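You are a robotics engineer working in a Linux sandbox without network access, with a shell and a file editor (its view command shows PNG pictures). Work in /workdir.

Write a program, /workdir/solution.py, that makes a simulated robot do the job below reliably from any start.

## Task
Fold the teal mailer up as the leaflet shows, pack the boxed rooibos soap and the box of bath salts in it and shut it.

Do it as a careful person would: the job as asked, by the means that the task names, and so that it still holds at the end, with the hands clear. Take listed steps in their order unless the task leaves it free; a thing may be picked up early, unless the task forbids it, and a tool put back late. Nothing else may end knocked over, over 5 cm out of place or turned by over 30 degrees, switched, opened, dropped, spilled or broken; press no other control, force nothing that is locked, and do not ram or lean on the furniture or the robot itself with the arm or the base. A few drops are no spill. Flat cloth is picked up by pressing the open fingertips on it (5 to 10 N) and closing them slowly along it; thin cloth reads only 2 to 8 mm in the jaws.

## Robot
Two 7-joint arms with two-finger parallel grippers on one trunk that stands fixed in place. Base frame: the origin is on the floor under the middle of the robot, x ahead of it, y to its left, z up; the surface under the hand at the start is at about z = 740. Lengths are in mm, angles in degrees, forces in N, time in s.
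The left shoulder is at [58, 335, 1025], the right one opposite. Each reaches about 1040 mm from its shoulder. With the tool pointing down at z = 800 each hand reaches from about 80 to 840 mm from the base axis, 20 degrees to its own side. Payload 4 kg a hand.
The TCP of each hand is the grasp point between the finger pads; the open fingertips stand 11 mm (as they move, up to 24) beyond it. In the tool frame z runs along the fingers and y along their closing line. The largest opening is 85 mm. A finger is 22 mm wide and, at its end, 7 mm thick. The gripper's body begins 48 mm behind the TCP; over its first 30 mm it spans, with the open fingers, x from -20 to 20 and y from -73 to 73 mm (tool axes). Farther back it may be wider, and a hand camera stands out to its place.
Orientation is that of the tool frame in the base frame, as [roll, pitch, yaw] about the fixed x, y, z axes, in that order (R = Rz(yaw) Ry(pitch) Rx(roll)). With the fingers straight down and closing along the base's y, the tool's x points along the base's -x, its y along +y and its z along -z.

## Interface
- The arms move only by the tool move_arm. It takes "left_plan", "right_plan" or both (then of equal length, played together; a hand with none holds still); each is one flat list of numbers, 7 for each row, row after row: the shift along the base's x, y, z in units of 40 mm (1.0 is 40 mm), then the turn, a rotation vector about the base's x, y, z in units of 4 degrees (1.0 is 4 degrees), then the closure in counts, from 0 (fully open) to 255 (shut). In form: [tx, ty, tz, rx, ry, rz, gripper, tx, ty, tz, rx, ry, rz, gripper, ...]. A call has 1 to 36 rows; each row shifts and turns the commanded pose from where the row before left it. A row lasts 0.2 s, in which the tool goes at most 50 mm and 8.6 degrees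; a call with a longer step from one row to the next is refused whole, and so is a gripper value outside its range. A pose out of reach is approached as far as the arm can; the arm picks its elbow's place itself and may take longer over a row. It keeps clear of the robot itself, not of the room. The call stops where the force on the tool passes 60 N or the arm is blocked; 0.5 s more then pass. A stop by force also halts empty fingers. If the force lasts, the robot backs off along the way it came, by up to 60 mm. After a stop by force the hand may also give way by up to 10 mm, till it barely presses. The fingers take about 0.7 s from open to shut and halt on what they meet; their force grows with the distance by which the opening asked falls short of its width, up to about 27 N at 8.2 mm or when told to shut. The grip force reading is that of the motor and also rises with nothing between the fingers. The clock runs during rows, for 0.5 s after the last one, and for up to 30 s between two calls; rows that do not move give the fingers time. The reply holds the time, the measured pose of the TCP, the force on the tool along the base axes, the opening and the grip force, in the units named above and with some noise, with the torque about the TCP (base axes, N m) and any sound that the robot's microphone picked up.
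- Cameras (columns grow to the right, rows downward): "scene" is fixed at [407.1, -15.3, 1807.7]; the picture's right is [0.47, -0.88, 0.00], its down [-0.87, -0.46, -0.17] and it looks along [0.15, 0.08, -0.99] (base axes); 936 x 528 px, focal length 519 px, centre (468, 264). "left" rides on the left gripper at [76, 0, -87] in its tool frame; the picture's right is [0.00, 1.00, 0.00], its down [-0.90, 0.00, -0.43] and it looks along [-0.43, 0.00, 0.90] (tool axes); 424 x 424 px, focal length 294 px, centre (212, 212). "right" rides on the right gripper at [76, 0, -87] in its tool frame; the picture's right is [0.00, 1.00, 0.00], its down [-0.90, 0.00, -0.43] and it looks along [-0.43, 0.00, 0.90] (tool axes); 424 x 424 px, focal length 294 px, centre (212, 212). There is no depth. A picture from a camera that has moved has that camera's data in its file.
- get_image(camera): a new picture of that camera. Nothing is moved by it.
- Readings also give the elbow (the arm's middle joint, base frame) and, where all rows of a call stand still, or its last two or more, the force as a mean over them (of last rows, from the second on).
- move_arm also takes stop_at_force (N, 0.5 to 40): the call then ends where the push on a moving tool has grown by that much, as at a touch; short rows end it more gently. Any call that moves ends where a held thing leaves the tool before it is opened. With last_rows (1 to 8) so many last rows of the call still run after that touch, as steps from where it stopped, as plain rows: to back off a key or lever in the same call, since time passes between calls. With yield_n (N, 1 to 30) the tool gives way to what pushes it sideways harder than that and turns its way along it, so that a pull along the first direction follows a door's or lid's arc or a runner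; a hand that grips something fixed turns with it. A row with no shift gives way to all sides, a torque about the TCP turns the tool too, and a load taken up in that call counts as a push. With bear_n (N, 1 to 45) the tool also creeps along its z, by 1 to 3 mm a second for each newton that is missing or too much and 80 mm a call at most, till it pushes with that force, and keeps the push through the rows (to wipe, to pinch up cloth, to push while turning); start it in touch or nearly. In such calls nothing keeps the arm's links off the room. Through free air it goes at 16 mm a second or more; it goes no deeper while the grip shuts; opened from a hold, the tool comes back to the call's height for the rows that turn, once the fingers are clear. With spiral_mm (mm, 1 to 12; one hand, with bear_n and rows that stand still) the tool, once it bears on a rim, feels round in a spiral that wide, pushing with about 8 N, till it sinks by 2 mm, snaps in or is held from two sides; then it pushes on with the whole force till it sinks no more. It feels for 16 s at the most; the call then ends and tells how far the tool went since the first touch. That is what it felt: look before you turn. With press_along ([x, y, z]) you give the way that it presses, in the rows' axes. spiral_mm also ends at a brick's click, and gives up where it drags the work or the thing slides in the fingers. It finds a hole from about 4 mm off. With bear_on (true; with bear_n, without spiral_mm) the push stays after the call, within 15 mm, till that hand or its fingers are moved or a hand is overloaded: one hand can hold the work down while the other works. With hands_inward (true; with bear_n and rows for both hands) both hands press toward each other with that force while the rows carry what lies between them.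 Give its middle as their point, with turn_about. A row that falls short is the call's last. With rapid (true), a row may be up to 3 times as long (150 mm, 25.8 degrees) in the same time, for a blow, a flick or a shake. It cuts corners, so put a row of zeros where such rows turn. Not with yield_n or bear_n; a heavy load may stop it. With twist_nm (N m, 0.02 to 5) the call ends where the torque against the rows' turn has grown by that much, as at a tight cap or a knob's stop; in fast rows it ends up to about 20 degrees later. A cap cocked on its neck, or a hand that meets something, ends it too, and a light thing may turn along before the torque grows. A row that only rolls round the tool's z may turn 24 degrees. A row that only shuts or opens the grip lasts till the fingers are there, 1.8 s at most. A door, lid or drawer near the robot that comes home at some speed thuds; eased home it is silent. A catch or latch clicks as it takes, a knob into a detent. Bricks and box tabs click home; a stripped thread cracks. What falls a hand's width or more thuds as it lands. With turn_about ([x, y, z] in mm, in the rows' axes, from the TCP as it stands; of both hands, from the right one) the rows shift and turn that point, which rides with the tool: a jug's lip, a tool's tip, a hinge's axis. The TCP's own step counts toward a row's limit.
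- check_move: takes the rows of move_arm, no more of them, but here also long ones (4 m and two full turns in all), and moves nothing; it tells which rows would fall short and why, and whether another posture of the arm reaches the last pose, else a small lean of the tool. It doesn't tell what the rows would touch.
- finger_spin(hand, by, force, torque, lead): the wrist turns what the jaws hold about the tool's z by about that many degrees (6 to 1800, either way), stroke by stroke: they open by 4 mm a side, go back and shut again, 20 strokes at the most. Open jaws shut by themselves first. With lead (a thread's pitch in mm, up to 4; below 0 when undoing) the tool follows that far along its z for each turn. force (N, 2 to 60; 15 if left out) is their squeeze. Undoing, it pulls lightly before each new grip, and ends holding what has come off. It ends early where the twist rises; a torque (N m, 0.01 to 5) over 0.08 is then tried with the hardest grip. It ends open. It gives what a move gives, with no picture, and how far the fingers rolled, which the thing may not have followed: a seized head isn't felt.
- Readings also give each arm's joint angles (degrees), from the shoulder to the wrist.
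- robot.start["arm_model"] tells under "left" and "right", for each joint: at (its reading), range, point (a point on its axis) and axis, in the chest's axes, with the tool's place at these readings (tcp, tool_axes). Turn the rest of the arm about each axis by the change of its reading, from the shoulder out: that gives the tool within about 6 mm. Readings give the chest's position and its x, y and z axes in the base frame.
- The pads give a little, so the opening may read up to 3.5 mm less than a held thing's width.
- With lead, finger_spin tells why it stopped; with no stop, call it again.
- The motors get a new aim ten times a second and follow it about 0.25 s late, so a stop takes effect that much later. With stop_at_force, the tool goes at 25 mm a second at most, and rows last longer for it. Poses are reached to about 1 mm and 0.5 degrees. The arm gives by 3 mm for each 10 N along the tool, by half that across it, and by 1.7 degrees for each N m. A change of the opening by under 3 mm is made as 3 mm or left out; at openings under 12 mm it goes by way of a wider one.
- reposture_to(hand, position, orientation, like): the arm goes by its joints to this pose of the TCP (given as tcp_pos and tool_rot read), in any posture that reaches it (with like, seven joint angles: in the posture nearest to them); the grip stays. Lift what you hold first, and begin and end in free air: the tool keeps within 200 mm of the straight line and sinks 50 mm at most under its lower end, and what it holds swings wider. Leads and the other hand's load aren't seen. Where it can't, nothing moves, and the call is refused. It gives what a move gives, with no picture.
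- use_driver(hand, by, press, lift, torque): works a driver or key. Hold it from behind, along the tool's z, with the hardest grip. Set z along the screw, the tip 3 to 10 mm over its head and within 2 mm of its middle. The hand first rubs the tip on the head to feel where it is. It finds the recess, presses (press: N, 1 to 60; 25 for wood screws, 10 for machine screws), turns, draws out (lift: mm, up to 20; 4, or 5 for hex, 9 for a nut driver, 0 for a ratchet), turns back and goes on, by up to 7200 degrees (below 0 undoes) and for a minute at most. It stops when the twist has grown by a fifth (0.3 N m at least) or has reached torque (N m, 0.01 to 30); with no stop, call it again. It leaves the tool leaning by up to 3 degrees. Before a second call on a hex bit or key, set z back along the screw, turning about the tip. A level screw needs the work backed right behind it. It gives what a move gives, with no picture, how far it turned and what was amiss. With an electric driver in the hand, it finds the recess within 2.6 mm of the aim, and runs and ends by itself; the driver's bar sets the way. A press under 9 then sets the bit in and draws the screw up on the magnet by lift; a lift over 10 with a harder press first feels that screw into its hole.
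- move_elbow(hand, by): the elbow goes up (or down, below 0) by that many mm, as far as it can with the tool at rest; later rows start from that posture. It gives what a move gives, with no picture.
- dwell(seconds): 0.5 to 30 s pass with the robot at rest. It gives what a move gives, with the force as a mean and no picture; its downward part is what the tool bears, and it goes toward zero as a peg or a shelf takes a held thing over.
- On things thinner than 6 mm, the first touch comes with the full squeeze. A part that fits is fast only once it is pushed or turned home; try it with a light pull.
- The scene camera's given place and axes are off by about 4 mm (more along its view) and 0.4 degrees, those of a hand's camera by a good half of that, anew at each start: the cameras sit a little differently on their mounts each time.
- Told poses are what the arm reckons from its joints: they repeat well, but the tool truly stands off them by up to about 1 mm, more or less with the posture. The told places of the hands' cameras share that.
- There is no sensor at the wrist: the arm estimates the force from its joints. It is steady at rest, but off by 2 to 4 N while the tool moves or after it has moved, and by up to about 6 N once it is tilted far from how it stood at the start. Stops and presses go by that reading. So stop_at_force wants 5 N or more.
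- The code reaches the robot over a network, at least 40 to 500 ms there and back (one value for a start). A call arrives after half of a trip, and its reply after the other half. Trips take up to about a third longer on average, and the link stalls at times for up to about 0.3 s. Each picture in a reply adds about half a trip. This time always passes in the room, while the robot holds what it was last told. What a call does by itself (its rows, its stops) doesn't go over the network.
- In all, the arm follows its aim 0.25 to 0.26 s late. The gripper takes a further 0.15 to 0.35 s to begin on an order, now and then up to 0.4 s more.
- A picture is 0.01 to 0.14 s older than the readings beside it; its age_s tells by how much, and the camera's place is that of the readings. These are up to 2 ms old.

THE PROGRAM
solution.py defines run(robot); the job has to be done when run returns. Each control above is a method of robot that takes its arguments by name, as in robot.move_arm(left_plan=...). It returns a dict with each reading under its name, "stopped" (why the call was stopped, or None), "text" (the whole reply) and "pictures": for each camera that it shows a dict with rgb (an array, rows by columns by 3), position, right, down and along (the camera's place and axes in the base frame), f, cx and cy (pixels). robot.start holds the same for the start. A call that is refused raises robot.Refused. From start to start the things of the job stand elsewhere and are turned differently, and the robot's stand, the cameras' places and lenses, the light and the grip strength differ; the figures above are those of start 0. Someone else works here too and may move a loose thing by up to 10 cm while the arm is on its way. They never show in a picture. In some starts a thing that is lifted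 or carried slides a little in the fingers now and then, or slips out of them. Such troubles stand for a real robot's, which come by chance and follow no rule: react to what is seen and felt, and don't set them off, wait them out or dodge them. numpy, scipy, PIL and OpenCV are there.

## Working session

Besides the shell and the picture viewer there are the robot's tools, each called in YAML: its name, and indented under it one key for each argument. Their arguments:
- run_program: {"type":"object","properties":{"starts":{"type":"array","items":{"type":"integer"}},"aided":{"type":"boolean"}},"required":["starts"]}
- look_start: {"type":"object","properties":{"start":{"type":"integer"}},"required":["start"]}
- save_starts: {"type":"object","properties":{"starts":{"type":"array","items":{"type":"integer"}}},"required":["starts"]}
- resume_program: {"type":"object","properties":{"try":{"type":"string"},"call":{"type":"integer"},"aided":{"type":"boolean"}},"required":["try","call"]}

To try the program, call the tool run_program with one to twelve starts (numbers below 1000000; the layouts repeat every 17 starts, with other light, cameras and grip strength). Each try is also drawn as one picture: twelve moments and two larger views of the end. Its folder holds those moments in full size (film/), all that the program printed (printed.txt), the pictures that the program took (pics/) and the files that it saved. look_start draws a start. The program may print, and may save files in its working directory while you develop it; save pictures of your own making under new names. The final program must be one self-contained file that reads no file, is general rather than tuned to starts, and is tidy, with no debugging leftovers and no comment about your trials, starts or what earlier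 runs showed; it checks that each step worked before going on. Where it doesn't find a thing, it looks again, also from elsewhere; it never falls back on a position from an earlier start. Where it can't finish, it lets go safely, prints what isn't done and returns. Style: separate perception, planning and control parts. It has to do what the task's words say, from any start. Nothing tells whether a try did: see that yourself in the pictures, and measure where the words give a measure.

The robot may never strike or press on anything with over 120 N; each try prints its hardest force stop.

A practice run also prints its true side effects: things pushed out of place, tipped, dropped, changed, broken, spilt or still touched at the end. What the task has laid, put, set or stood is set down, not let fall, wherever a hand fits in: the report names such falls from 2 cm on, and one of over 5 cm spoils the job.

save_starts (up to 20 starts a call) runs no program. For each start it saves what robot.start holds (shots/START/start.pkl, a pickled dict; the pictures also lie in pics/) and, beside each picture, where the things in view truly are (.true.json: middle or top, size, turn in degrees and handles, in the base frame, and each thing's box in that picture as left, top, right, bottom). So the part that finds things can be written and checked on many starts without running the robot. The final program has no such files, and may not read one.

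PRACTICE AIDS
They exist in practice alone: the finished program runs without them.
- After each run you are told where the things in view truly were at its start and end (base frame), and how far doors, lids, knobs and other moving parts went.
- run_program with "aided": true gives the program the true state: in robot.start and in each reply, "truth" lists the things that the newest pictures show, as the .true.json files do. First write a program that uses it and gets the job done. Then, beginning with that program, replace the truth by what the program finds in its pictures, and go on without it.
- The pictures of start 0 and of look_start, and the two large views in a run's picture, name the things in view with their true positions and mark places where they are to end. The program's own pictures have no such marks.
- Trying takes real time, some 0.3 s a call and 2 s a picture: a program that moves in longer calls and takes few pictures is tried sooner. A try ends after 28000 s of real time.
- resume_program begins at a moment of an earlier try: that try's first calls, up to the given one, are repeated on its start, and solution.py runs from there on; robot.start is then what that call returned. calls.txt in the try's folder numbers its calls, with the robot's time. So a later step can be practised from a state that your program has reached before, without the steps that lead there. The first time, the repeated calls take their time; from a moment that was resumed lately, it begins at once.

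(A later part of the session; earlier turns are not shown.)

run_program:
  starts: [0,1,4,5]
  aided: true

```text
start 0: the program ran to its end; ended at 95 s after 37 calls; force stops 0; side effects: none; picture: runs/055_start0/film.png
truly, at the start (base frame, mm): teal mailer middle [577.0, 259.0, 741.0], turned -113.0 degrees; boxed rooibos soap middle [573.0, -173.0, 757.0], turned -58.0 degrees; teal mailer inside top [581.0, 257.0, 743.0], turned -113.0 degrees; box of bath salts middle [652.0, -125.0, 757.0], turned -58.0 degrees; teal mailer front wall middle [494.0, 295.0, 741.0], turned to 0.0 degrees (shut 90.0, open 0.0); toiletries board middle [612.0, -149.0, 744.0], turned -58.0 degrees; teal mailer left front ear middle [544.0, 405.0, 741.0], turned to -0.0 degrees (shut 90.0, open 0.0); teal mailer right front ear middle [447.0, 183.0, 741.0], turned to -0.0 degrees (shut 90.0, open 0.0); teal mailer left outer wall middle [629.0, 378.0, 741.0], turned to -0.0 degrees (shut 90.0, open 0.0); teal mailer right outer wall middle [525.0, 139.0, 741.0], turned to -0.0 degrees (shut 90.0, open 0.0); teal mailer back wall middle [660.0, 222.0, 741.0], turned to -0.0 degrees (shut 90.0, open 0.0); teal mailer left wall top middle [643.0, 410.0, 741.0], turned to 0.0 degrees (shut 90.0, open 0.0); teal mailer right wall top middle [512.0, 107.0, 741.0], turned to 0.0 degrees (shut 90.0, open 0.0); teal mailer left back ear middle [707.0, 334.0, 741.0], turned to 0.0 degrees (shut 90.0, open 0.0); teal mailer right back ear middle [611.0, 112.0, 741.0], turned to 0.0 degrees (shut 90.0, open 0.0); teal mailer left inner wall middle [657.0, 441.0, 741.0], turned to 0.0 degrees (shut 90.0, open 0.0)
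truly, at the end (base frame, mm): teal mailer middle [502.0, 205.0, 741.0], turned -91.0 degrees; boxed rooibos soap middle [573.0, -173.0, 757.0], turned -58.0 degrees; teal mailer inside top [506.0, 205.0, 743.0], turned -91.0 degrees; box of bath salts middle [652.0, -125.0, 757.0], turned -58.0 degrees; teal mailer front wall middle [412.0, 207.0, 742.0], turned to 0.0 degrees (shut 90.0, open 0.0); teal mailer left front ear middle [415.0, 328.0, 742.0], turned to 0.1 degrees (shut 90.0, open 0.0); teal mailer right outer wall middle [500.0, 75.0, 742.0], turned to 0.0 degrees (shut 90.0, open 0.0); teal mailer right wall top middle [499.0, 40.0, 742.0], turned to 0.0 degrees (shut 90.0, open 0.0); teal mailer right inner wall middle [498.0, 6.0, 742.0], turned to -0.0 degrees (shut 90.0, open 0.0); teal mailer left outer wall middle [504.0, 335.0, 742.0], turned to 0.0 degrees (shut 90.0, open 0.0); teal mailer right back ear middle [589.0, 82.0, 742.0], turned to 0.0 degrees (shut 90.0, open 0.0); teal mailer right front ear middle [411.0, 86.0, 742.0], turned to 0.0 degrees (shut 90.0, open 0.0); teal mailer left wall top middle [505.0, 370.0, 742.0], turned to 0.0 degrees (shut 90.0, open 0.0); teal mailer back wall middle [593.0, 203.0, 742.0], turned to 0.0 degrees (shut 90.0, open 0.0); teal mailer left inner wall middle [506.0, 404.0, 742.0], turned to 0.0 degrees (shut 90.0, open 0.0); teal mailer left back ear middle [593.0, 325.0, 742.0], turned to 0.0 degrees (shut 90.0, open 0.0)
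truly, parts that move: teal mailer front wall turns from 90 (shut) to 0 (open) degrees: 0 at the start, 0 to 0 on the way, 0 at the end; teal mailer left front ear turns from 90 (shut) to 0 (open) degrees: -0 at the start, -0 to 0.1 on the way, 0.1 at the end; teal mailer right front ear turns from 90 (shut) to 0 (open) degrees: -0 at the start, -0 to -0 on the way, 0 at the end; teal mailer left outer wall turns from 90 (shut) to 0 (open) degrees: -0 at the start, -0 to -0 on the way, 0 at the end; teal mailer right outer wall turns from 90 (shut) to 0 (open) degrees: -0 at the start, -0 to -0 on the way, 0 at the end; teal mailer back wall turns from 90 (shut) to 0 (open) degrees: -0 at the start, -0 to -0 on the way, 0 at the end; teal mailer left wall top turns from 90 (shut) to 0 (open) degrees: 0 at the start, 0 to 0 on the way, 0 at the end; teal mailer right wall top turns from 90 (shut) to 0 (open) degrees: 0 at the start, 0 to 0 on the way, 0 at the end
3] e [ 0.3 -1.6  0.9] F [-0.7 -2.6  0.4] w 0.0 [-45  46 -65 118  34  40 144]
   #24 t=60.3 r [120.5   8.7 103.5] e [ 0.7 -1.4 -0.3] F [-1.4 -1.6 -0.5] w 0.0 [ 44  42  18  84 -39  50 -98]
  see #26  []
   fold_seen front -0.6000000000000014 0.0s
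   fit_mailer ['s', 'l'] was [-0.5 -2.1] 0.5 now [-1.1 -2.4] 0.3 share 1.00 moved [-0.7 -0.2] -0.2 0.2s
step front_wall #26
   #27 t=62.2 l [ -60.2 -147.1   71. ] e [-0.3 -2.1  1. ] F [0.3 0.1 1.4] w 0.0 [-27  31 -52 129  41  38 126]
   #27 t=62.2 r [60.9 24.2 94.6] e [ 0.8 -0.8 -0.9] F [-3.1 -1.7 -0.2] w 0.0 [ 39  47  10  81 -47  46 -92]
   #28 t=63.2 r [60.8 24.4 95. ] e [ 0.8 -0.6 -0.5] F [-2.7 -1.6 -0.1] w 0.0 [ 39  47  10  81 -48  46 -92]
  TXT 28 ['right hand out of reach, approached as far as the arm can: row 1']
   #29 t=65.5 l [ -29.7 -135.8    0.6] e [ 0.3 -2.3  2.1] F [-1.5 -1.6 -0.3] w 0.0 [-10  40 -37 130  56  28 108]
   #29 t=65.5 r [-10.9  24.8   7.7] e [-5.3  5.1 25.1] F [ 1.4 -2.5 30. ] w 0.0 [ 42  58   6  74 -52  37 -90]
   #30 t=69.9 l [ -27.2 -110.5   40.6] e [ 1.2 -2.   1.7] F [-0.7 -1.8  0.4] w 0.0 [-17  38 -46 123  46  38 119]
   #30 t=69.9 r [-10.9  24.7   7.5] e [-4.7 14.2 28.1] F [ 0.1  6.7 31.1] w 0.0 [ 42  58   6  76 -53  34 -89]
   #31 t=74.2 l [-29.1 -33.7  35.2] e [ 0.8 -1.8  1.7] F [-1.3 -0.7  0.3] w 0.0 [-39  54 -58 112  40  38 143]
   #31 t=74.2 r [-10.9  24.8   7.5] e [-6.4  6.7 26.5] F [ 1.4 -1.  30.9] w 0.0 [ 42  58   6  75 -52  36 -90]
   #32 t=80.8 l [-29.5 -76.9  83.5] e [ 0.6 -1.9  1.1] F [ 0.3 -2.1  0.3] w 0.0 [-46  47 -66 118  36  40 143]
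   #32 t=80.8 r [120.1   8.6 103.1] e [ 0.2 -1.4 -0.7] F [-2.2 -1.  -0.7] w 0.0 [ 45  43  19  84 -40  51 -98]
  see #34  []
   fold_seen front -0.6000000000000014 0.0s
   fit_mailer ['s', 'l'] was [-0.9 -1.8] 0.5 now [-1.1 -2.5] 0.3 share 1.00 moved [-0.2 -0.7] -0.2 0.2s
   #35 t=83.3 l [-29.3 -76.8  84.4] e [0.1 0.1 0.1] F [ 0.5 -2.4  0.6] w 16.1 [-46  47 -66 118  36  41 143]
   #35 t=83.3 r [120.    9.2 103.2] e [-0.1  0.6 -0.6] F [-1.  -0.4  0.2] w 16.1 [ 45  43  19  83 -39  51 -98]
   #36 t=89.2 l [-29.2 -76.9 215. ] e [ 0.1 -0.1  0.6] F [-0.2 -2.7 -0.7] w 16.1 [-55  38 -82 107  22  61 148]
   #37 t=95.0 r [120.4   9.7 232.8] e [ 0.4  0.5 -0.4] F [-0.5 -2.4 -0.8] w 16.1 [  46   35   23   72  -33   68 -108]
Stopped: the front wall does not stay up. Not done: fold the front wall, fold the back wall, fold the ears, fold the right side, fold the left side, pack the soap, pack the bath salts, fold the wings and the tuck flap, shut the lid.

start 1: the program ran to its end; ended at 420 s after 155 calls; force stops 0; side effects: none; picture: runs/055_start1/film.png
truly, at the start (base frame, mm): teal mailer middle [508.0, 151.0, 741.0], turned -143.0 degrees; boxed rooibos soap middle [623.0, -222.0, 757.0], turned 112.0 degrees; teal mailer inside top [511.0, 148.0, 743.0], turned -143.0 degrees; box of bath salts middle [537.0, -256.0, 757.0], turned 112.0 degrees; teal mailer left outer wall middle [612.0, 230.0, 741.0], turned to -0.0 degrees (shut 90.0, open 0.0); teal mailer left front ear middle [550.0, 296.0, 741.0], turned to -0.0 degrees (shut 90.0, open 0.0); teal mailer front wall middle [453.0, 223.0, 741.0], turned to 0.0 degrees (shut 90.0, open 0.0); teal mailer left wall top middle [639.0, 251.0, 741.0], turned to 0.0 degrees (shut 90.0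, open 0.0); toiletries board middle [580.0, -239.0, 744.0], turned 112.0 degrees; teal mailer left back ear middle [659.0, 154.0, 741.0], turned to 0.0 degrees (shut 90.0, open 0.0); teal mailer left inner wall middle [667.0, 272.0, 741.0], turned to 0.0 degrees (shut 90.0, open 0.0); teal mailer back wall middle [563.0, 79.0, 741.0], turned to -0.0 degrees (shut 90.0, open 0.0); teal mailer right lid wing middle [530.0, -59.0, 741.0], turned to 0.0 degrees (shut 90.0, open 0.0); teal mailer right front ear middle [358.0, 149.0, 741.0], turned to -0.0 degrees (shut 90.0, open 0.0); teal mailer right outer wall middle [405.0, 73.0, 741.0], turned to -0.0 degrees (shut 90.0, open 0.0); teal mailer left lid wing middle [705.0, 75.0, 741.0], turned to 0.0 degrees (shut 90.0, open 0.0)
truly, at the end (base frame, mm): teal mailer middle [551.0, 137.0, 741.0], turned -90.0 degrees; teal mailer lid middle [551.0, 137.0, 805.0], turned to 88.7 degrees (shut 90.0, open 0.0); teal mailer right wall top middle [551.0, 41.0, 805.0], turned to 89.7 degrees (shut 90.0, open 0.0); teal mailer tuck flap middle [494.0, 136.0, 777.0], turned to 90.9 degrees (shut 90.0, open 0.0); teal mailer front wall middle [491.0, 136.0, 773.0], turned to 89.3 degrees (shut 90.0, open 0.0); teal mailer right lid wing middle [551.0, 49.0, 781.0], turned to 89.0 degrees (shut 90.0, open 0.0); teal mailer right front ear middle [518.0, 41.0, 772.0], turned to 89.5 degrees (shut 90.0, open 0.0); teal mailer right outer wall middle [551.0, 38.0, 773.0], turned to 89.6 degrees (shut 90.0, open 0.0); teal mailer left wall top middle [550.0, 232.0, 804.0], turned to 92.9 degrees (shut 90.0, open 0.0); teal mailer back wall middle [609.0, 137.0, 773.0], turned to 91.1 degrees (shut 90.0, open 0.0); teal mailer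 left inner wall middle [550.0, 228.0, 773.0], turned to 86.5 degrees (shut 90.0, open 0.0); toiletries board middle [580.0, -239.0, 744.0], turned 112.0 degrees; teal mailer left outer wall middle [550.0, 235.0, 773.0], turned to 89.6 degrees (shut 90.0, open 0.0); mailer leaflet middle [999.0, 164.0, 873.0], turned -90.0 degrees
truly, parts that move: teal mailer left outer wall turns from 90 (shut) to 0 (open) degrees: -0 at the start, -0.1 to 90.5 on the way, 89.6 at the end; teal mailer left front ear turns from 90 (shut) to 0 (open) degrees: -0 at the start, -4.1 to 147.9 on the way, 89.5 at the end; teal mailer front wall turns from 90 (shut) to 0 (open) degrees: 0 at the start, 0 to 137.2 on the way, 89.3 at the end; teal mailer left wall top turns from 90 (shut) to 0 (open) degrees: 0 at the start, -1.4 to 94.2 on the way, 92.9 at the end; teal mailer left back ear turns from 90 (shut) to 0 (open) degrees: 0 at the start, -2.2 to 147.2 on the way, 89.5 at the end; teal mailer left inner wall turns from 90 (shut) to 0 (open) degrees: 0 at the start, 0 to 124.5 on the way, 86.5 at the end; teal mailer back wall turns from 90 (shut) to 0 (open) degrees: -0 at the start, -0 to 136 on the way, 91.1 at the end; teal mailer right lid wing turns from 90 (shut) to 0 (open) degrees: 0 at the start, -1.4 to 153.5 on the way, 89 at the end
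90 lwt=93 lid=-5 riw=90 row=90 rwt=90 tf=52 [('soap', array([-33.2,   4.4,  12. ]), -91, 0), ('salts', array([30.8,  4.7, 12. ]), -91, 0)]
   fold_seen left wing None 0.0s
   fit_mailer ['s', 'l'] was [3.2 0.9] 0.1 now [0.2 0. ] -0.0 share 0.96 moved [-3.1 -0.9] -0.2 0.5s
step pinch_tuck #139
   #140 t=379.0 l [-46.3  49.1 196.5] e [ 0.5 -0.1 -0.3] F [-3.7  4.4 -2.4] w 3.0 [-49  83 -64  82 -23  59 -17]
step pass_tuck #140
   #141 t=381.7 l [-47.   50.3 196.2] e [0.3 1.  4.6] F [-2.7  5.1  2.1] w 3.0 [-49  83 -64  82 -23  59 -16]
   #141 t=381.7 r [180.5  49.6 196.5] e [ 0.5  0.2 -0.3] F [-1.9  2.6 -0.3] w 24.7 [ -8  61  -3  88 -84  86  15]
step wing #141
   #142 t=385.5 r [ 89.9  57.3 137.1] e [0.9 0.2 0.2] F [ 0.8  4.6 -0.6] w 60.8 [  4  66  -1  80 -87  79 -39]
   #143 t=388.6 r [ 54.1  59.7 136.7] e [ 2.   1.  -0.2] F [2.1 3.4 0.3] w 16.7 [  6  67  -2  79 -88  76 -39]
   #144 t=393.1 r [178.   60.1 137.2] e [ 0.8 -0.4  0.6] F [-1.5  2.1  0.7] w 53.6 [ -4  66   2  79 -81  86 -38]
  see #146 bw=90 fw=90 liw=86 llw=92 low=90 lwt=93 lid=-6 riw=90 rlw=88 row=90 rwt=90 tf=53 [('soap', array([-36.2,   4.4,  12. ]), -91, 0), ('salts', array([27.8,  4.8, 12. ]), -91, 0)]
   fold_seen right wing None 0.0s
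   fit_mailer ['s', 'r'] was [6.6 1.1] 0.2 now [-1.1  0.1] -0.4 share 0.98 moved [-7.8 -1. ] -0.7 0.5s
step shut_lid #146
   #147 t=399.0 l [-130.2   49.2  197.1] e [-0.2 -0.   0.3] F [-5.   5.4 -3. ] w 24.7 [-54  83 -62  74 -21  71 -19]
   #147 t=399.0 r [55.3 71.3 46.2] e [ 0.4 -0.2  1.1] F [0.2 2.8 0.3] w 0.0 [ 15  70   4  55 -61  73   8]
   #148 t=405.5 l [ 39.7  63.6 220.1] e [-0.3 -0.3 -0.4] F [-0.  -0.1 -0.2] w 44.1 [  4  61 -73  44  56 102  43]
   #149 t=411.3 l [ 40.3 -25.2 106.7] e [ 0.2 -0.6  0.8] F [-1.4 -1.8  1.8] w 33.8 [ -3  49 -65 114  89  62 -19]
   #150 t=412.9 l [ 39.9 -35.   83.2] e [-0.1 -1.   0.9] F [-3.6 -3.1  2.8] w 33.8 [  5  51 -59 124 106  67 -41]
   #151 t=415.9 l [ 40.4 -66.6  57.6] e [ 0.4 -0.3  1.1] F [-1.6 -0.6  2.8] w 70.7 [ -5  57 -67 106  74  62  -4]
   #152 t=419.3 l [ 40.1 -66.9 169.3] e [ 0.1 -0.6  0.5] F [-1.5 -1.  -0.6] w 70.3 [ -9  48 -77  99  62  73   7]
   #152 t=419.3 r [184.9  96.6 109.9] e [-0.1 -0.5 -0.2] F [-0.4  2.5  0.6] w 0.0 [  4  66   7  52 -57  86   9]
  see #155 bw=91 fw=89 liw=86 low=90 lwt=93 lid=89 rfe=90 rlw=89 row=90 rwt=90 tf=91 []
   fit_mailer ['s', 'l', 'r'] was [5.9 3.1] 0.2 now [-0.8  1. ] -0.2 share 0.94 moved [-6.7 -2.1] -0.4 0.9s
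   fold_seen lid None 0.0s
The mailer is folded, packed and shut.

start 4: the program ran to its end; ended at 108 s after 37 calls; force stops 0; side effects: none; picture: runs/055_start4/film.png
truly, at the start (base frame, mm): teal mailer middle [530.0, 194.0, 741.0], turned -100.0 degrees; boxed rooibos soap middle [513.0, -184.0, 757.0], turned 35.0 degrees; teal mailer inside top [533.0, 193.0, 743.0], turned -100.0 degrees; box of bath salts middle [461.0, -108.0, 757.0], turned 35.0 degrees; toiletries board middle [487.0, -146.0, 744.0], turned 35.0 degrees; teal mailer right inner wall middle [495.0, -2.0, 741.0], turned to 0.0 degrees (shut 90.0, open 0.0); teal mailer right wall top middle [501.0, 32.0, 741.0], turned to 0.0 degrees (shut 90.0, open 0.0); teal mailer front wall middle [441.0, 210.0, 741.0], turned to 0.0 degrees (shut 90.0, open 0.0); teal mailer left front ear middle [463.0, 329.0, 741.0], turned to -0.0 degrees (shut 90.0, open 0.0); teal mailer left outer wall middle [552.0, 322.0, 741.0], turned to -0.0 degrees (shut 90.0, open 0.0); teal mailer right outer wall middle [507.0, 66.0, 741.0], turned to -0.0 degrees (shut 90.0, open 0.0); teal mailer right back ear middle [596.0, 59.0, 741.0], turned to 0.0 degrees (shut 90.0, open 0.0); teal mailer back wall middle [619.0, 178.0, 741.0], turned to -0.0 degrees (shut 90.0, open 0.0); teal mailer left wall top middle [558.0, 356.0, 741.0], turned to 0.0 degrees (shut 90.0, open 0.0); teal mailer right front ear middle [420.0, 91.0, 741.0], turned to -0.0 degrees (shut 90.0, open 0.0); teal mailer left back ear middle [639.0, 298.0, 741.0], turned to 0.0 degrees (shut 90.0, open 0.0)
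truly, at the end (base frame, mm): teal mailer middle [464.0, 218.0, 741.0], turned -90.0 degrees; boxed rooibos soap middle [513.0, -184.0, 757.0], turned 35.0 degrees; teal mailer inside top [468.0, 218.0, 743.0], turned -90.0 degrees; box of bath salts middle [461.0, -108.0, 757.0], turned 35.0 degrees; teal mailer front wall middle [373.0, 217.0, 742.0], turned to 0.1 degrees (shut 90.0, open 0.0); teal mailer left front ear middle [374.0, 339.0, 742.0], turned to 0.1 degrees (shut 90.0, open 0.0); teal mailer right outer wall middle [464.0, 88.0, 742.0], turned to 0.0 degrees (shut 90.0, open 0.0); teal mailer right wall top middle [464.0, 53.0, 742.0], turned to 0.0 degrees (shut 90.0, open 0.0); teal mailer left outer wall middle [463.0, 348.0, 742.0], turned to 0.1 degrees (shut 90.0, open 0.0); teal mailer right inner wall middle [465.0, 19.0, 742.0], turned to -0.0 degrees (shut 90.0, open 0.0); teal mailer right back ear middle [553.0, 97.0, 742.0], turned to 0.0 degrees (shut 90.0, open 0.0); teal mailer right front ear middle [375.0, 96.0, 742.0], turned to 0.0 degrees (shut 90.0, open 0.0); teal mailer left wall top middle [463.0, 383.0, 742.0], turned to 0.0 degrees (shut 90.0, open 0.0); teal mailer back wall middle [554.0, 218.0, 742.0], turned to 0.0 degrees (shut 90.0, open 0.0); teal mailer left inner wall middle [463.0, 417.0, 742.0], turned to 0.0 degrees (shut 90.0, open 0.0); teal mailer left back ear middle [552.0, 339.0, 742.0], turned to 0.0 degrees (shut 90.0, open 0.0)
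truly, parts that move: teal mailer right inner wall turns from 90 (shut) to 0 (open) degrees: 0 at the start, 0 to 0 on the way, -0 at the end; teal mailer right wall top turns from 90 (shut) to 0 (open) degrees: 0 at the start, 0 to 0 on the way, 0 at the end; teal mailer front wall turns from 90 (shut) to 0 (open) degrees: 0 at the start, 0 to 0.1 on the way, 0.1 at the end; teal mailer left front ear turns from 90 (shut) to 0 (open) degrees: -0 at the start, -0 to 0.1 on the way, 0.1 at the end; teal mailer left outer wall turns from 90 (shut) to 0 (open) degrees: -0 at the start, -0 to 0.2 on the way, 0.1 at the end; teal mailer right outer wall turns from 90 (shut) to 0 (open) degrees: -0 at the start, -0 to -0 on the way, 0 at the end; teal mailer right back ear turns from 90 (shut) to 0 (open) degrees: 0 at the start, 0 to 0 on the way, 0 at the end; teal mailer back wall turns from 90 (shut) to 0 (open) degrees: -0 at the start, -0 to -0 on the way, 0 at the end
.9] e [ 0.  -1.4  0.5] F [-0.7 -0.9  1.1] w 0.0 [-49  41 -62 124  28  35 151]
   #24 t=68.4 r [121.1   9.8 106.1] e [ 1.  -0.3  2.4] F [-0.7  0.9 -2.1] w 0.0 [ 50  41  21  88 -41  49 -98]
  see #26  []
   fold_seen front -0.6000000000000014 0.0s
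   fit_mailer ['s', 'l'] was [-1.9  0.5] -0.1 now [-0.6 -0.2] 0.2 share 1.00 moved [ 1.3 -0.7] 0.3 0.2s
step front_wall #26
   #27 t=71.6 l [ -60.6 -146.5   71.2] e [-0.7 -1.5  1.2] F [-0.5 -0.9  0.9] w 0.0 [-28  25 -49 136  37  33 129]
   #27 t=71.6 r [61.1 24.3 97.7] e [ 1.  -0.7  2.2] F [-0.7  1.4 -2.6] w 0.0 [ 44  44  13  85 -51  44 -90]
   #28 t=72.8 r [61.3 24.6 98.2] e [ 1.3 -0.5  2.7] F [-0.9  1.9 -2.8] w 0.0 [ 44  44  13  85 -51  44 -90]
  TXT 28 ['right hand out of reach, approached as far as the arm can: row 1']
   #29 t=75.3 l [ -30.4 -135.7   -0.3] e [-0.4 -2.1  1.2] F [-0.6 -2.5  3.1] w 0.0 [ -4  35 -27 137  54  19 108]
   #29 t=75.3 r [-8.  24.   7.7] e [-2.4  4.1 24.5] F [ 4.2 -0.3 25.4] w 0.0 [ 47  57  10  79 -58  36 -87]
   #30 t=80.1 l [ -28.2 -110.6   39.8] e [-0.4 -2.1  1. ] F [ 1.4 -2.  -0.3] w 0.0 [-15  33 -40 130  43  31 121]
   #30 t=80.1 r [-8.  24.   7.6] e [-1.9 13.1 27.4] F [ 0.8  9.1 25.7] w 0.0 [ 47  56   9  80 -59  33 -86]
   #31 t=84.9 l [-30.3 -33.9  34.7] e [-0.5 -1.9  1.2] F [-1.8 -1.3  1.9] w 0.0 [-42  50 -56 119  37  33 146]
   #31 t=84.9 r [-8.1 23.9  7.7] e [-3.6  5.4 26. ] F [-0.1  2.4 26.4] w 0.0 [ 47  57   9  79 -58  35 -86]
   #32 t=91.9 l [-30.7 -77.   83.2] e [-0.7 -1.9  0.8] F [-1.3 -3.  -0.8] w 0.0 [-50  42 -64 124  31  36 148]
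   #32 t=91.9 r [122.4   9.  106.9] e [ 2.4 -1.   3.1] F [ 0.1  1.1 -1.2] w 0.0 [ 50  40  22  88 -42  49 -98]
  see #34  []
   fold_seen front -0.6000000000000014 0.0s
   fit_mailer ['s', 'l'] was [-2.2  0.9] -0.0 now [-0.5  0.1] 0.3 share 1.00 moved [ 1.7 -0.9] 0.3 0.2s
   #35 t=95.5 l [-30.7 -76.7  84.1] e [-0.1  0.3  0.1] F [-0.8 -2.2 -0.6] w 16.0 [-50  42 -64 124  31  36 148]
   #35 t=95.5 r [122.    8.9 107.2] e [-0.4 -0.1 -0.4] F [ 0.1  1.1 -1.7] w 16.0 [ 50  41  22  88 -42  50 -98]
   #36 t=101.7 l [-30.5 -77.  214.5] e [ 0.2 -0.3  0.4] F [-0.1 -1.9  0.3] w 16.0 [-64  33 -85 112  17  58 154]
   #37 t=107.8 r [121.5   9.  237. ] e [-0.4  0.1 -0.2] F [ 0.9  1.6 -2.6] w 16.0 [  52   33   26   76  -34   67 -109]
Stopped: the front wall does not stay up. Not done: fold the front wall, fold the back wall, fold the ears, fold the right side, fold the left side, pack the soap, pack the bath salts, fold the wings and the tuck flap, shut the lid.

start 5: the program ran to its end; ended at 233 s after 68 calls; force stops 0; side effects: none; picture: runs/055_start5/film.png
truly, at the start (base frame, mm): teal mailer middle [560.0, 291.0, 741.0], turned -70.0 degrees; boxed rooibos soap middle [510.0, -98.0, 757.0], turned -107.0 degrees; teal mailer inside top [563.0, 292.0, 743.0], turned -70.0 degrees; box of bath salts middle [598.0, -125.0, 757.0], turned -107.0 degrees; teal mailer left outer wall middle [516.0, 413.0, 741.0], turned to -0.0 degrees (shut 90.0, open 0.0); teal mailer left wall top middle [504.0, 446.0, 741.0], turned to 0.0 degrees (shut 90.0, open 0.0); teal mailer left back ear middle [603.0, 435.0, 741.0], turned to 0.0 degrees (shut 90.0, open 0.0); teal mailer left inner wall middle [492.0, 478.0, 741.0], turned to 0.0 degrees (shut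 90.0, open 0.0); toiletries board middle [554.0, -111.0, 744.0], turned -107.0 degrees; teal mailer left front ear middle [435.0, 375.0, 741.0], turned to -0.0 degrees (shut 90.0, open 0.0); teal mailer back wall middle [645.0, 321.0, 741.0], turned to -0.0 degrees (shut 90.0, open 0.0); teal mailer left lid wing middle [692.0, 455.0, 741.0], turned to 0.0 degrees (shut 90.0, open 0.0); teal mailer front wall middle [475.0, 260.0, 741.0], turned to 0.0 degrees (shut 90.0, open 0.0); teal mailer lid middle [729.0, 351.0, 741.0], turned to -0.0 degrees (shut 90.0, open 0.0); teal mailer right inner wall middle [627.0, 103.0, 741.0], turned to 0.0 degrees (shut 90.0, open 0.0); teal mailer right back ear middle [684.0, 207.0, 741.0], turned to 0.0 degrees (shut 90.0, open 0.0)
truly, at the end (base frame, mm): teal mailer middle [499.0, 237.0, 741.0], turned -90.0 degrees; boxed rooibos soap middle [546.0, -34.0, 789.0], turned 55.0 degrees; teal mailer inside top [503.0, 237.0, 743.0], turned -90.0 degrees; box of bath salts middle [603.0, -97.0, 757.0], turned -109.0 degrees; teal mailer lid middle [605.0, 237.0, 852.0], turned to -1.2 degrees (shut 90.0, open 0.0); teal mailer left front ear middle [455.0, 335.0, 778.0], turned to 82.6 degrees (shut 90.0, open 0.0); teal mailer left back ear middle [545.0, 335.0, 779.0], turned to 82.1 degrees (shut 90.0, open 0.0); teal mailer front wall middle [430.0, 236.0, 771.0], turned to 72.6 degrees (shut 90.0, open 0.0); teal mailer left lid wing middle [604.0, 347.0, 853.0], turned to 1.3 degrees (shut 90.0, open 0.0); teal mailer back wall middle [570.0, 237.0, 771.0], turned to 67.6 degrees (shut 90.0, open 0.0); teal mailer tuck flap middle [639.0, 237.0, 931.0], turned to 0.8 degrees (shut 90.0, open 0.0); teal mailer left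 outer wall middle [498.0, 367.0, 742.0], turned to 0.0 degrees (shut 90.0, open 0.0); teal mailer right front ear middle [456.0, 139.0, 778.0], turned to 84.0 degrees (shut 90.0, open 0.0); teal mailer right back ear middle [546.0, 138.0, 779.0], turned to 82.0 degrees (shut 90.0, open 0.0); teal mailer left wall top middle [498.0, 401.0, 742.0], turned to -0.0 degrees (shut 90.0, open 0.0); teal mailer right lid wing middle [606.0, 127.0, 853.0], turned to 0.0 degrees (shut 90.0, open 0.0)
truly, parts that move: teal mailer left outer wall turns from 90 (shut) to 0 (open) degrees: -0 at the start, -0 to 0.1 on the way, 0 at the end; teal mailer left wall top turns from 90 (shut) to 0 (open) degrees: 0 at the start, 0 to 0 on the way, -0 at the end; teal mailer left back ear turns from 90 (shut) to 0 (open) degrees: 0 at the start, -1.3 to 145.9 on the way, 82.1 at the end; teal mailer left inner wall turns from 90 (shut) to 0 (open) degrees: 0 at the start, 0 to 0 on the way, -0 at the end; teal mailer left front ear turns from 90 (shut) to 0 (open) degrees: -0 at the start, -3.7 to 145 on the way, 82.6 at the end; teal mailer back wall turns from 90 (shut) to 0 (open) degrees: -0 at the start, -0 to 135.2 on the way, 67.6 at the end; teal mailer left lid wing turns from 90 (shut) to 0 (open) degrees: 0 at the start, 0 to 1.5 on the way, 1.3 at the end; teal mailer front wall turns from 90 (shut) to 0 (open) degrees: 0 at the start, 0 to 136.9 on the way, 72.6 at the end
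-1.1] w 0.0 [  6  50 -22 107 -63  24  40]
step unpinch_side #54
   #55 t=182.2 r [260.5 -27.8  71.1] e [-1.4  0.1  1.1] F [-0.4 -0.5 -0.8] w 0.0 [ 59  44  38  91 -32  56 -30]
step crease_side #55
   #56 t=185.5 r [248.    0.   26.2] e [-3.   2.7 28.4] F [  6.9 -12.8  48.9] w 0.0 [ 64  56  52  86 -48  61 -90]
   #57 t=189.9 l [-31.3  -4.4   5.4] e [-5.3  4.8 16.6] F [-7.4 -0.2 32.8] w 0.0 [  8  43  20 110 -50  42 -42]
   #57 t=189.9 r [206.4  -5.2  49.9] e [-1.1  0.4  0.3] F [ 0.1 -0.7 -0.8] w 0.0 [  68   64   57   65  -38   79 -110]
   #58 t=191.4 l [-31.4  -4.5   5.6] e [ 0.3  3.7 16.8] F [ 0.2 -0.7 33.1] w 0.0 [  7  43  19 110 -50  42 -41]
   #58 t=191.4 r [258.8  -0.6  44.9] e [-1.9  2.1  5.2] F [-2.9 -0.5  7.2] w 0.0 [ 66  57  55  83 -43  66 -95]
step pinch_side #58
   #59 t=197.7 r [192.9 -27.6  33.4] e [-1.   0.4  1.3] F [ 1.7 -1.8 -0.8] w 0.0 [ 10  48 -16 107 -68  28  43]
step unpinch_side #59
   #60 t=200.7 r [260.7 -27.1  71.6] e [-1.3  0.8  1.6] F [-0.9 -0.4 -2.2] w 0.0 [ 60  45  41  91 -34  57 -29]
step crease_side #60
   #61 t=204.1 r [248.9  -2.    7.6] e [-2.   1.   9.8] F [ 4.  -5.6 19. ] w 0.0 [ 64  59  53  87 -52  61 -88]
   #62 t=208.5 l [-31.3  -4.4   5.4] e [-5.3  4.8 16.7] F [-6.6 -0.9 32.7] w 0.0 [  8  43  19 110 -50  42 -42]
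   #62 t=208.5 r [206.3  -5.   51. ] e [-1.1  0.6  1.3] F [ 0.8 -0.8 -0.2] w 0.0 [  69   65   59   65  -40   80 -109]
   #63 t=209.9 l [-31.3  -4.4   5.6] e [ 0.3  3.8 16.8] F [ 0.6 -0.7 32.4] w 0.0 [  7  43  19 110 -50  42 -41]
   #63 t=209.9 r [258.4  -2.2  41.2] e [-2.3  0.6  1.5] F [-2.  -1.2 -0.9] w 0.0 [ 67  59  58  83 -45  67 -94]
step pinch_side #63
   #64 t=216.0 r [192.1 -27.2  33.9] e [-1.8  0.9  1.8] F [ 1.   0.1 -1.8] w 0.0 [ 14  48 -10 107 -72  32  46]
step unpinch_side #64
   #65 t=219.1 r [260.5 -26.3  72.1] e [-1.4  1.7  2.1] F [ 0.4 -2.  -0.5] w 0.0 [ 62  46  44  90 -36  59 -27]
   #66 t=221.2 l [-31.1  -4.4   3.5] e [ 0.1  0.1 -3. ] F [-0.4 -2.4 27.6] w 18.7 [  7  43  19 109 -50  43 -41]
   #66 t=221.2 r [260.  -26.6  72.9] e [-0.5 -0.3  0.1] F [ 0.9 -1.7 -1.8] w 16.1 [ 62  46  44  90 -36  59 -27]
   #67 t=226.8 l [-32.9  -9.1 117.4] e [ -1.6  -4.5 -16. ] F [-0.8  2.2 -0.2] w 18.7 [ 13  31  26 105 -38  57 -56]
   #68 t=232.6 r [260.  -26.8 202.7] e [ 0.2 -0.5  0. ] F [ 0.5 -1.3 -1.2] w 16.1 [ 64  37  50  80 -28  76 -33]
Stopped: the right side does not come up. Not done: fold the right side, fold the left side, pack the soap, pack the bath salts, fold the wings and the tuck flap, shut the lid.
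```

```bash
cd /workdir && for r in 055_start0 055_start4; do echo $r; awk '/^step drag/{p=1} p' runs/$r/printed.txt | cut -c1-150 | head -28; done; echo; awk '/^step front_wall/{p=1} p' runs/055_start1/printed.txt | cut -c1-150 | head -12; awk '/^step front_wall/{p=1} p' runs/054_start10/printed.txt | cut -c1-150 | head -12;  awk '/^step front_wall/{p=1} p' runs/054_start2/printed.txt | cut -c1-150 | head -12; cat runs/055_start5/printed.txt | grep -v "^   #" | cut -c1-200
```

```text
055_start0
step drag #4
   #5 t=7.7 l [-168.1  -74.7   -0.5] e [0.4 0.3 1. ] F [-0.2 -1.3  2.9] w 0.0 [-28  52 -27  89  29  47 103]
   #5 t=7.7 r [169.4  75.   -0.4] e [0.9 0.1 1.1] F [ 1.  -1.8  3.1] w 0.0 [ 34  64 -11  53  11  64  23]
   #6 t=12.5 l [ -44.6 -175.7   -0.4] e [-3.3 -3.9  0.6] F [-7.4 -4.4  4.9] w 0.0 [-18  38 -16 120  25  25  71]
   #6 t=12.5 r [200.2  76.6  -0.4] e [3.7 4.1 1.3] F [3.7 3.  5.9] w 0.0 [ 30  61 -16  62  17  59  44]
   #7 t=14.1 l [-168.5  -75.9  110.3] e [-0.  -1.   0.3] F [-0.7 -1.6  1.7] w 0.0 [-28  24 -28 115  16  44  81]
   #7 t=14.1 r [169.   74.3 109.7] e [ 0.6 -0.7 -0.3] F [ 0.   0.  -1.3] w 0.0 [ 28  54 -18  56  15  72  47]
  see #10  []
   search 0.82 0.2s
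   fit_mailer ['s', 'l', 'r'] was [3.6 1.2] 1.1 now [ 1.1 -1.7] -0.0 share 0.98 moved [-2.6 -2.8] -1.1 0.3s
   fit_mailer ['s', 'l', 'r'] was [-0.6 -2.9] 1.1 now [-0.3 -2.6] 0.5 share 0.98 moved [0.4 0.3] -0.6 0.3s
step front_wall #10
   #11 t=20.0 l [ -59.5 -145.6   70.6] e [ 0.5 -0.6  0.6] F [-0.7  0.2  0.2] w 0.0 [-25  30 -49 129  38  37 128]
   #11 t=20.0 r [60.5 24.5 95.1] e [ 0.4 -0.5 -0.4] F [-2.4 -0.4  0.5] w 0.0 [ 48  48  26  81 -60  53 -85]
   #12 t=21.2 r [60.3 24.5 95.4] e [ 0.3 -0.5 -0.1] F [-1.2 -0.8 -0.8] w 0.0 [ 45  48  20  81 -56  50 -87]
  TXT 12 ['right hand out of reach, approached as far as the arm can: row 1']
   #13 t=23.4 l [ -29.6 -135.    -1.2] e [ 0.4 -1.5  0.3] F [-0.1 -2.  -0.2] w 0.0 [ -8  39 -34 129  53  26 111]
   #13 t=23.4 r [-9.5 24.9  7.8] e [-3.8  4.9 25.2] F [ 2.4 -3.5 28.6] w 0.0 [ 47  59  16  74 -61  41 -86]
   #14 t=27.9 l [ -27.5 -109.4   39.3] e [ 0.8 -1.   0.4] F [ 0.1 -1.2 -1. ] w 0.0 [-15  37 -43 123  44  36 121]
   #14 t=27.9 r [-9.5 24.8  7.7] e [-3.4 13.7 28.2] F [ 2.   3.9 30.1] w 0.0 [ 47  58  15  76 -62  39 -85]
   #15 t=32.4 l [-29.5 -33.1  34.3] e [ 0.4 -1.2  0.8] F [-0.2 -2.4  2.4] w 0.0 [-38  53 -56 112  37  37 147]
   #15 t=32.4 r [-9.5 24.8  7.7] e [-5.2  6.4 26.8] F [ 0.7 -1.4 28.6] w 0.0 [ 47  59  15  75 -61  40 -85]
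   #16 t=39.0 l [-29.7 -76.   82.8] e [ 0.3 -1.   0.4] F [ 0.3 -2.6  0. ] w 0.0 [-45  45 -63 118  32  39 146]
   #16 t=39.0 r [121.2   9.3 103.1] e [ 1.3 -0.8 -0.7] F [-0.4 -0.4 -0.8] w 0.0 [ 49  44  27  84 -46  54 -93]
  see #18  []
   fold_seen front -0.6000000000000014 0.0s
   fit_mailer ['s', 'l'] was [-0.3 -2.5] 0.5 now [-1.2 -2.6] 0.2 share 1.00 moved [-0.9 -0.1] -0.2 0.2s
step front_wall #18
055_start4
step drag #4
   #5 t=8.8 l [-168.6  -75.2   -0. ] e [-0.1 -0.3  1.5] F [2.  0.9 4.1] w 0.0 [-14  41 -11 110  14  30  93]
   #5 t=8.8 r [168.2  74.2  -0.5] e [-0.3 -0.8  1. ] F [ 1.8 -0.4  0. ] w 0.0 [ 29  59 -10  66  11  56  40]
   #6 t=12.8 l [-159.4 -159.2   -0. ] e [-0.8 -1.1  0.8] F [-1.9 -0.6  1.6] w 0.0 [-14  35  -8 126  13  19  86]
   #6 t=12.8 r [133.9  27.2  -0.6] e [3.4 3.  1.1] F [5.1 2.8 2. ] w 0.0 [ 34  58 -12  67  13  56  42]
   #7 t=14.5 l [-168.3  -76.5  110.1] e [ 0.1 -1.6  0.1] F [-0.3  0.3 -0.1] w 0.0 [-21  19 -13 122   6  40  94]
   #7 t=14.5 r [169.1  75.3 110.9] e [0.6 0.3 0.9] F [ 1.8  0.5 -3. ] w 0.0 [ 32  50 -14  61  12  69  45]
  see #10  []
   search 0.71 0.2s
   fit_mailer ['s', 'l', 'r'] was [-2.9 -4.7] -0.2 now [-1.1 -1.6] 0.2 share 0.99 moved [1.8 3.1] 0.4 0.3s
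   fit_mailer ['s', 'l', 'r'] was [-0.9  0.3] -0.2 now [-1.  -0.2] -0.0 share 0.99 moved [-0.1 -0.5] 0.2 0.3s
step front_wall #10
   #11 t=22.7 l [ -60.5 -145.7   70.2] e [-0.4 -0.7  0.2] F [-1.2  0.1  1.2] w 0.0 [-18  22 -36 136  27  29 140]
   #11 t=22.7 r [60.4 24.4 96.3] e [ 0.4 -0.7  0.8] F [ 0.8  0.7 -2.6] w 0.0 [ 57  48  36  86 -68  55 -81]
   #12 t=24.4 r [60.3 24.5 95.9] e [ 0.3 -0.6  0.4] F [ 0.4  1.2 -3.3] w 0.0 [ 50  46  23  86 -59  48 -86]
  TXT 12 ['right hand out of reach, approached as far as the arm can: row 1']
   #13 t=27.0 l [ -28.8 -135.3   -0.3] e [ 1.3 -1.7  1.2] F [ 0.9 -2.2  4.3] w 0.0 [  3  34 -18 137  42  15 121]
   #13 t=27.0 r [-10.7  24.5   7.6] e [-4.9  4.4 24.4] F [ 3.2  0.7 26.1] w 0.0 [ 52  58  17  78 -65  40 -84]
   #14 t=31.9 l [ -26.4 -108.9   39.5] e [ 0.8 -1.1  0.7] F [ 0.4  0.6 -1. ] w 0.0 [ -6  30 -29 130  32  27 131]
   #14 t=31.9 r [-10.6  24.5   7.7] e [-4.4 13.2 27.5] F [-0.9  9.7 25.9] w 0.0 [ 52  57  16  80 -66  38 -82]
   #15 t=36.7 l [-28.9 -33.5  34.8] e [ 0.7 -1.6  1.2] F [-0.6 -1.3  0.4] w 0.0 [-39  47 -50 119  29  30 154]
   #15 t=36.7 r [-10.7  24.5   7.7] e [-6.3  5.7 26.1] F [-0.2  2.3 25.7] w 0.0 [ 51  57  17  79 -65  39 -83]
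   #16 t=43.8 l [-29.5 -75.8  82.7] e [ 0.4 -0.7  0.2] F [0.3 0.2 0.7] w 0.0 [-47  39 -59 124  24  34 155]
   #16 t=43.8 r [120.1   9.4 104.9] e [ 0.2 -0.6  1.1] F [-0.8  1.2 -1. ] w 0.0 [ 55  42  30  88 -48  52 -93]
  see #18  []
   fold_seen front -0.6000000000000014 0.0s
   fit_mailer ['s', 'l'] was [-1.4  0.2] -0.1 now [-0.6  0. ] 0.2 share 1.00 moved [ 0.8 -0.2] 0.3 0.2s
step front_wall #18

step front_wall #10
   #11 t=20.1 l [ -60.5 -145.7   69.4] e [-0.5 -0.7 -0.6] F [-2.5  1.  -0.8] w 0.0 [-21  27 -48 134  38  34 123]
   #11 t=20.1 r [60.1 25.2 95.8] e [0.  0.1 0.3] F [ 0.1  1.5 -0.5] w 0.0 [ 56  47  38  89 -69  57 -77]
   #12 t=21.5 r [60.1 25.4 96. ] e [0.1 0.4 0.5] F [0.5 1.2 0.7] w 0.0 [ 48  44  24  89 -60  49 -81]
  TXT 12 ['right hand out of reach, approached as far as the arm can: row 1']
   #13 t=23.8 l [ -30.2 -133.9   -2.1] e [-0.2 -0.5 -0.6] F [-1.4 -1.1 -0.1] w 0.0 [  0  37 -30 134  55  22 103]
   #13 t=23.8 r [-10.1  25.9   8.6] e [-4.1  5.8 24.6] F [ 2.4  0.2 29.4] w 0.0 [ 49  56  18  82 -67  40 -78]
   #14 t=28.2 l [ -30.2 -119.1   38.4] e [-1.8 -9.8 -0.4] F [ -0.7 -14.4   4.1] w 0.0 [-10  34 -42 128  43  33 115]
   #14 t=28.2 r [-10.1  26.    8.5] e [-3.5 14.3 27.3] F [ 0.8  9.2 30.2] w 0.0 [ 50  56  17  84 -69  38 -77]
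   #15 t=32.5 l [-29.9 -34.5  35.7] e [-0.1 -2.5  2.1] F [-1.6 -3.6  8.1] w 0.0 [-37  50 -56 118  38  32 141]
   #15 t=32.5 r [-10.1  26.    8.5] e [-5.3  7.  26. ] F [ 1.4  0.9 31.7] w 0.0 [ 49  56  17  83 -68  40 -78]
   #16 t=39.2 l [-30.5 -76.   81.3] e [-0.5 -1.  -1.1] F [-0.4  1.1  0.3] w 0.0 [-44  43 -64 124  33  34 141]
step front_wall #10
   #11 t=17.1 l [ -61.3 -143.9   70.1] e [-1.2  1.1  0.1] F [-1.3  1.4  1.2] w 0.0 [ -9  22 -32 134  24  29 137]
   #11 t=17.1 r [59.8 24.7 94.9] e [-0.2 -0.3 -0.6] F [-0.9  0.6 -2.3] w 0.0 [ 60  50  45  90 -74  61 -75]
   #12 t=19.1 r [60.4 25.2 95.6] e [0.4 0.1 0.1] F [-1.   1.  -2.1] w 0.0 [ 41  43  11  89 -51  43 -86]
  TXT 12 ['right hand out of reach, approached as far as the arm can: row 1']
   #13 t=21.3 l [ -30.3 -134.4   -0.6] e [-0.2 -0.9  0.9] F [ 1.7 -3.5  7.9] w 0.0 [  9  34 -17 135  37  16 120]
   #13 t=21.3 r [-10.3  25.4   7.8] e [-4.2  5.5 23.7] F [ 3.7  0.3 26.6] w 0.0 [ 43  55   6  83 -57  33 -84]
   #14 t=25.9 l [ -30.2 -118.5   39. ] e [-2.8 -9.9  0.2] F [ -3.8 -17.2   8.8] w 0.0 [  0  30 -27 129  28  29 130]
   #14 t=25.9 r [-10.2  25.5   7.9] e [-3.6 14.4 26.5] F [ 0.   9.7 25. ] w 0.0 [ 43  55   5  84 -58  31 -82]
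   #15 t=30.3 l [-29.5 -33.1  35.5] e [ 0.3 -1.3  2. ] F [-0.7 -4.7  4.8] w 0.0 [-32  44 -46 119  23  27 155]
   #15 t=30.3 r [-10.2  25.6   7.9] e [-5.2  6.9 25.1] F [ 0.1  1.  25.6] w 0.0 [ 43  55   5  83 -58  32 -83]
   #16 t=36.9 l [-30.5 -73.8  81.8] e [-0.4  1.1 -0.6] F [-2.7  2.7 -0.7] w 0.0 [-39  36 -54 124  19  30 156]
step front_wall #11
   #12 t=36.6 l [ -59.9 -144.6   69.8] e [ 0.2  0.5 -0.2] F [-0.1 -0.7  1.5] w 0.0 [-34  29 -49 130  38  36 137]
   #12 t=36.6 r [59.8 25.1 94.5] e [-0.3  0.  -1. ] F [-0.5  0.8  1.2] w 0.0 [ 60  57  47  73 -74  65 -87]
   #13 t=38.6 r [59.6 25.3 95.2] e [-0.4  0.2 -0.3] F [0.3 0.7 0.8] w 0.0 [ 48  51  21  73 -54  51 -94]
  TXT 13 ['right hand out of reach, approached as far as the arm can: row 1']
   #14 t=41.1 l [ -30.3 -133.4   -1.1] e [-0.3  0.2  0.4] F [-0.1 -2.   1.3] w 0.0 [-16  38 -32 131  54  24 118]
   #14 t=41.1 r [-10.5  25.8   7.8] e [-5.4  5.7 26.9] F [ 0.4 -0.1 28.2] w 0.0 [ 50  63  17  64 -58  44 -95]
   #15 t=46.0 l [ -29.8 -118.5   39.3] e [ -1.6 -10.1   0.3] F [ -2.3 -15.4   8.7] w 0.0 [-24  36 -43 125  43  36 129]
   #15 t=46.0 r [-10.4  25.8   7.8] e [-4.9 14.9 30.4] F [-3.6 10.4 28.4] w 0.0 [ 50  62  16  66 -59  41 -93]
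   #16 t=50.7 l [-29.2 -34.   36.1] e [ 0.5 -2.1  2.5] F [ 0.5 -6.2  7. ] w 0.0 [-46  53 -57 111  36  40 154]
   #16 t=50.7 r [-10.3  25.8   7.7] e [-6.7  7.6 28.9] F [ 2.9  2.  30.8] w 0.0 [ 50  63  16  65 -58  43 -94]
   #17 t=57.6 l [-30.4 -75.4  82. ] e [-0.5 -0.4 -0.5] F [ 0.9 -0.7  1.4] w 0.0 [-53  46 -64 117  32  42 154]
step unwind #0
   reposture
   search 0.88 0.2s
   search 0.64 0.1s
   find_board (array([ 556., -110.]), 72) 0.1s
   fit_mailer ['s', 'r', 'l'] was [7.2 6.3] 1.3 now [0.6 3.8] -0.0 share 1.00 moved [-6.7 -2.3] -1.3 0.3s
step hover #1
  see #5  []
   search 0.86 0.2s
   fit_mailer ['s', 'l', 'r'] was [-0.2  9. ] -1.7 now [-0.1  2.4] 0.0 share 0.98 moved [ 0.3 -6.7] 1.7 0.3s
step drag #5
  see #11  []
   search 0.89 0.2s
   fit_mailer ['s', 'l', 'r'] was [1.1 7.9] -0.0 now [-0.6  1.5] 0.1 share 0.98 moved [-1.7 -6.4] 0.1 0.3s
   fit_mailer ['s', 'l', 'r'] was [ 0.5 -0.1] -0.0 now [0.1 0.3] 0.0 share 0.98 moved [-0.4  0.4] 0.1 0.2s
step front_wall #11
  TXT 13 ['right hand out of reach, approached as far as the arm can: row 1']
  see #19 fw=78 []
   fold_seen front None 0.0s
   fit_mailer ['s', 'l'] was [0.  0.4] 0.1 now [0.3 0.4] 0.1 share 1.00 moved [0.3 0. ] 0.1 0.2s
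step raise_lid #19
step back_wall #23
  see #30 bw=73 fw=78 []
   fold_seen back None 0.0s
   fit_mailer ['s', 'l'] was [0.4 0.7] -0.2 now [ 0.3 -0.1] 0.1 share 0.99 moved [-0.1 -0.7] 0.3 0.2s
step ear #30
step ear #32
  see #36 bw=66 fw=71 lbe=82 lfe=83 []
   fold_seen left back ear None 0.0s
   fold_seen left front ear None 0.0s
   fit_mailer ['s', 'l'] was [0.7 0.5] -0.1 now [0.7 0.4] 0.1 share 1.00 moved [-0.  -0.1] 0.2 0.3s
step swap #36
  TXT 38 ['left hand out of reach, approached as far as the arm can: row 1']
step ear #39
step ear #41
  see #45 bw=68 fw=73 lbe=82 lfe=83 rbe=82 rfe=84 []
   fold_seen right back ear None 0.0s
   fold_seen right front ear None 0.0s
   fit_mailer ['s', 'r'] was [0.1 0.7] -0.1 now [0.1 0.7] 0.0 share 1.00 moved [-0. -0.] 0.1 0.3s
step crease_side #45
step pinch_side #48
step unpinch_side #49
step crease_side #50
step pinch_side #53
step unpinch_side #54
step crease_side #55
step pinch_side #58
step unpinch_side #59
step crease_side #60
step pinch_side #63
step unpinch_side #64
Stopped: the right side does not come up. Not done: fold the right side, fold the left side, pack the soap, pack the bath salts, fold the wings and the tuck flap, shut the lid.
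```

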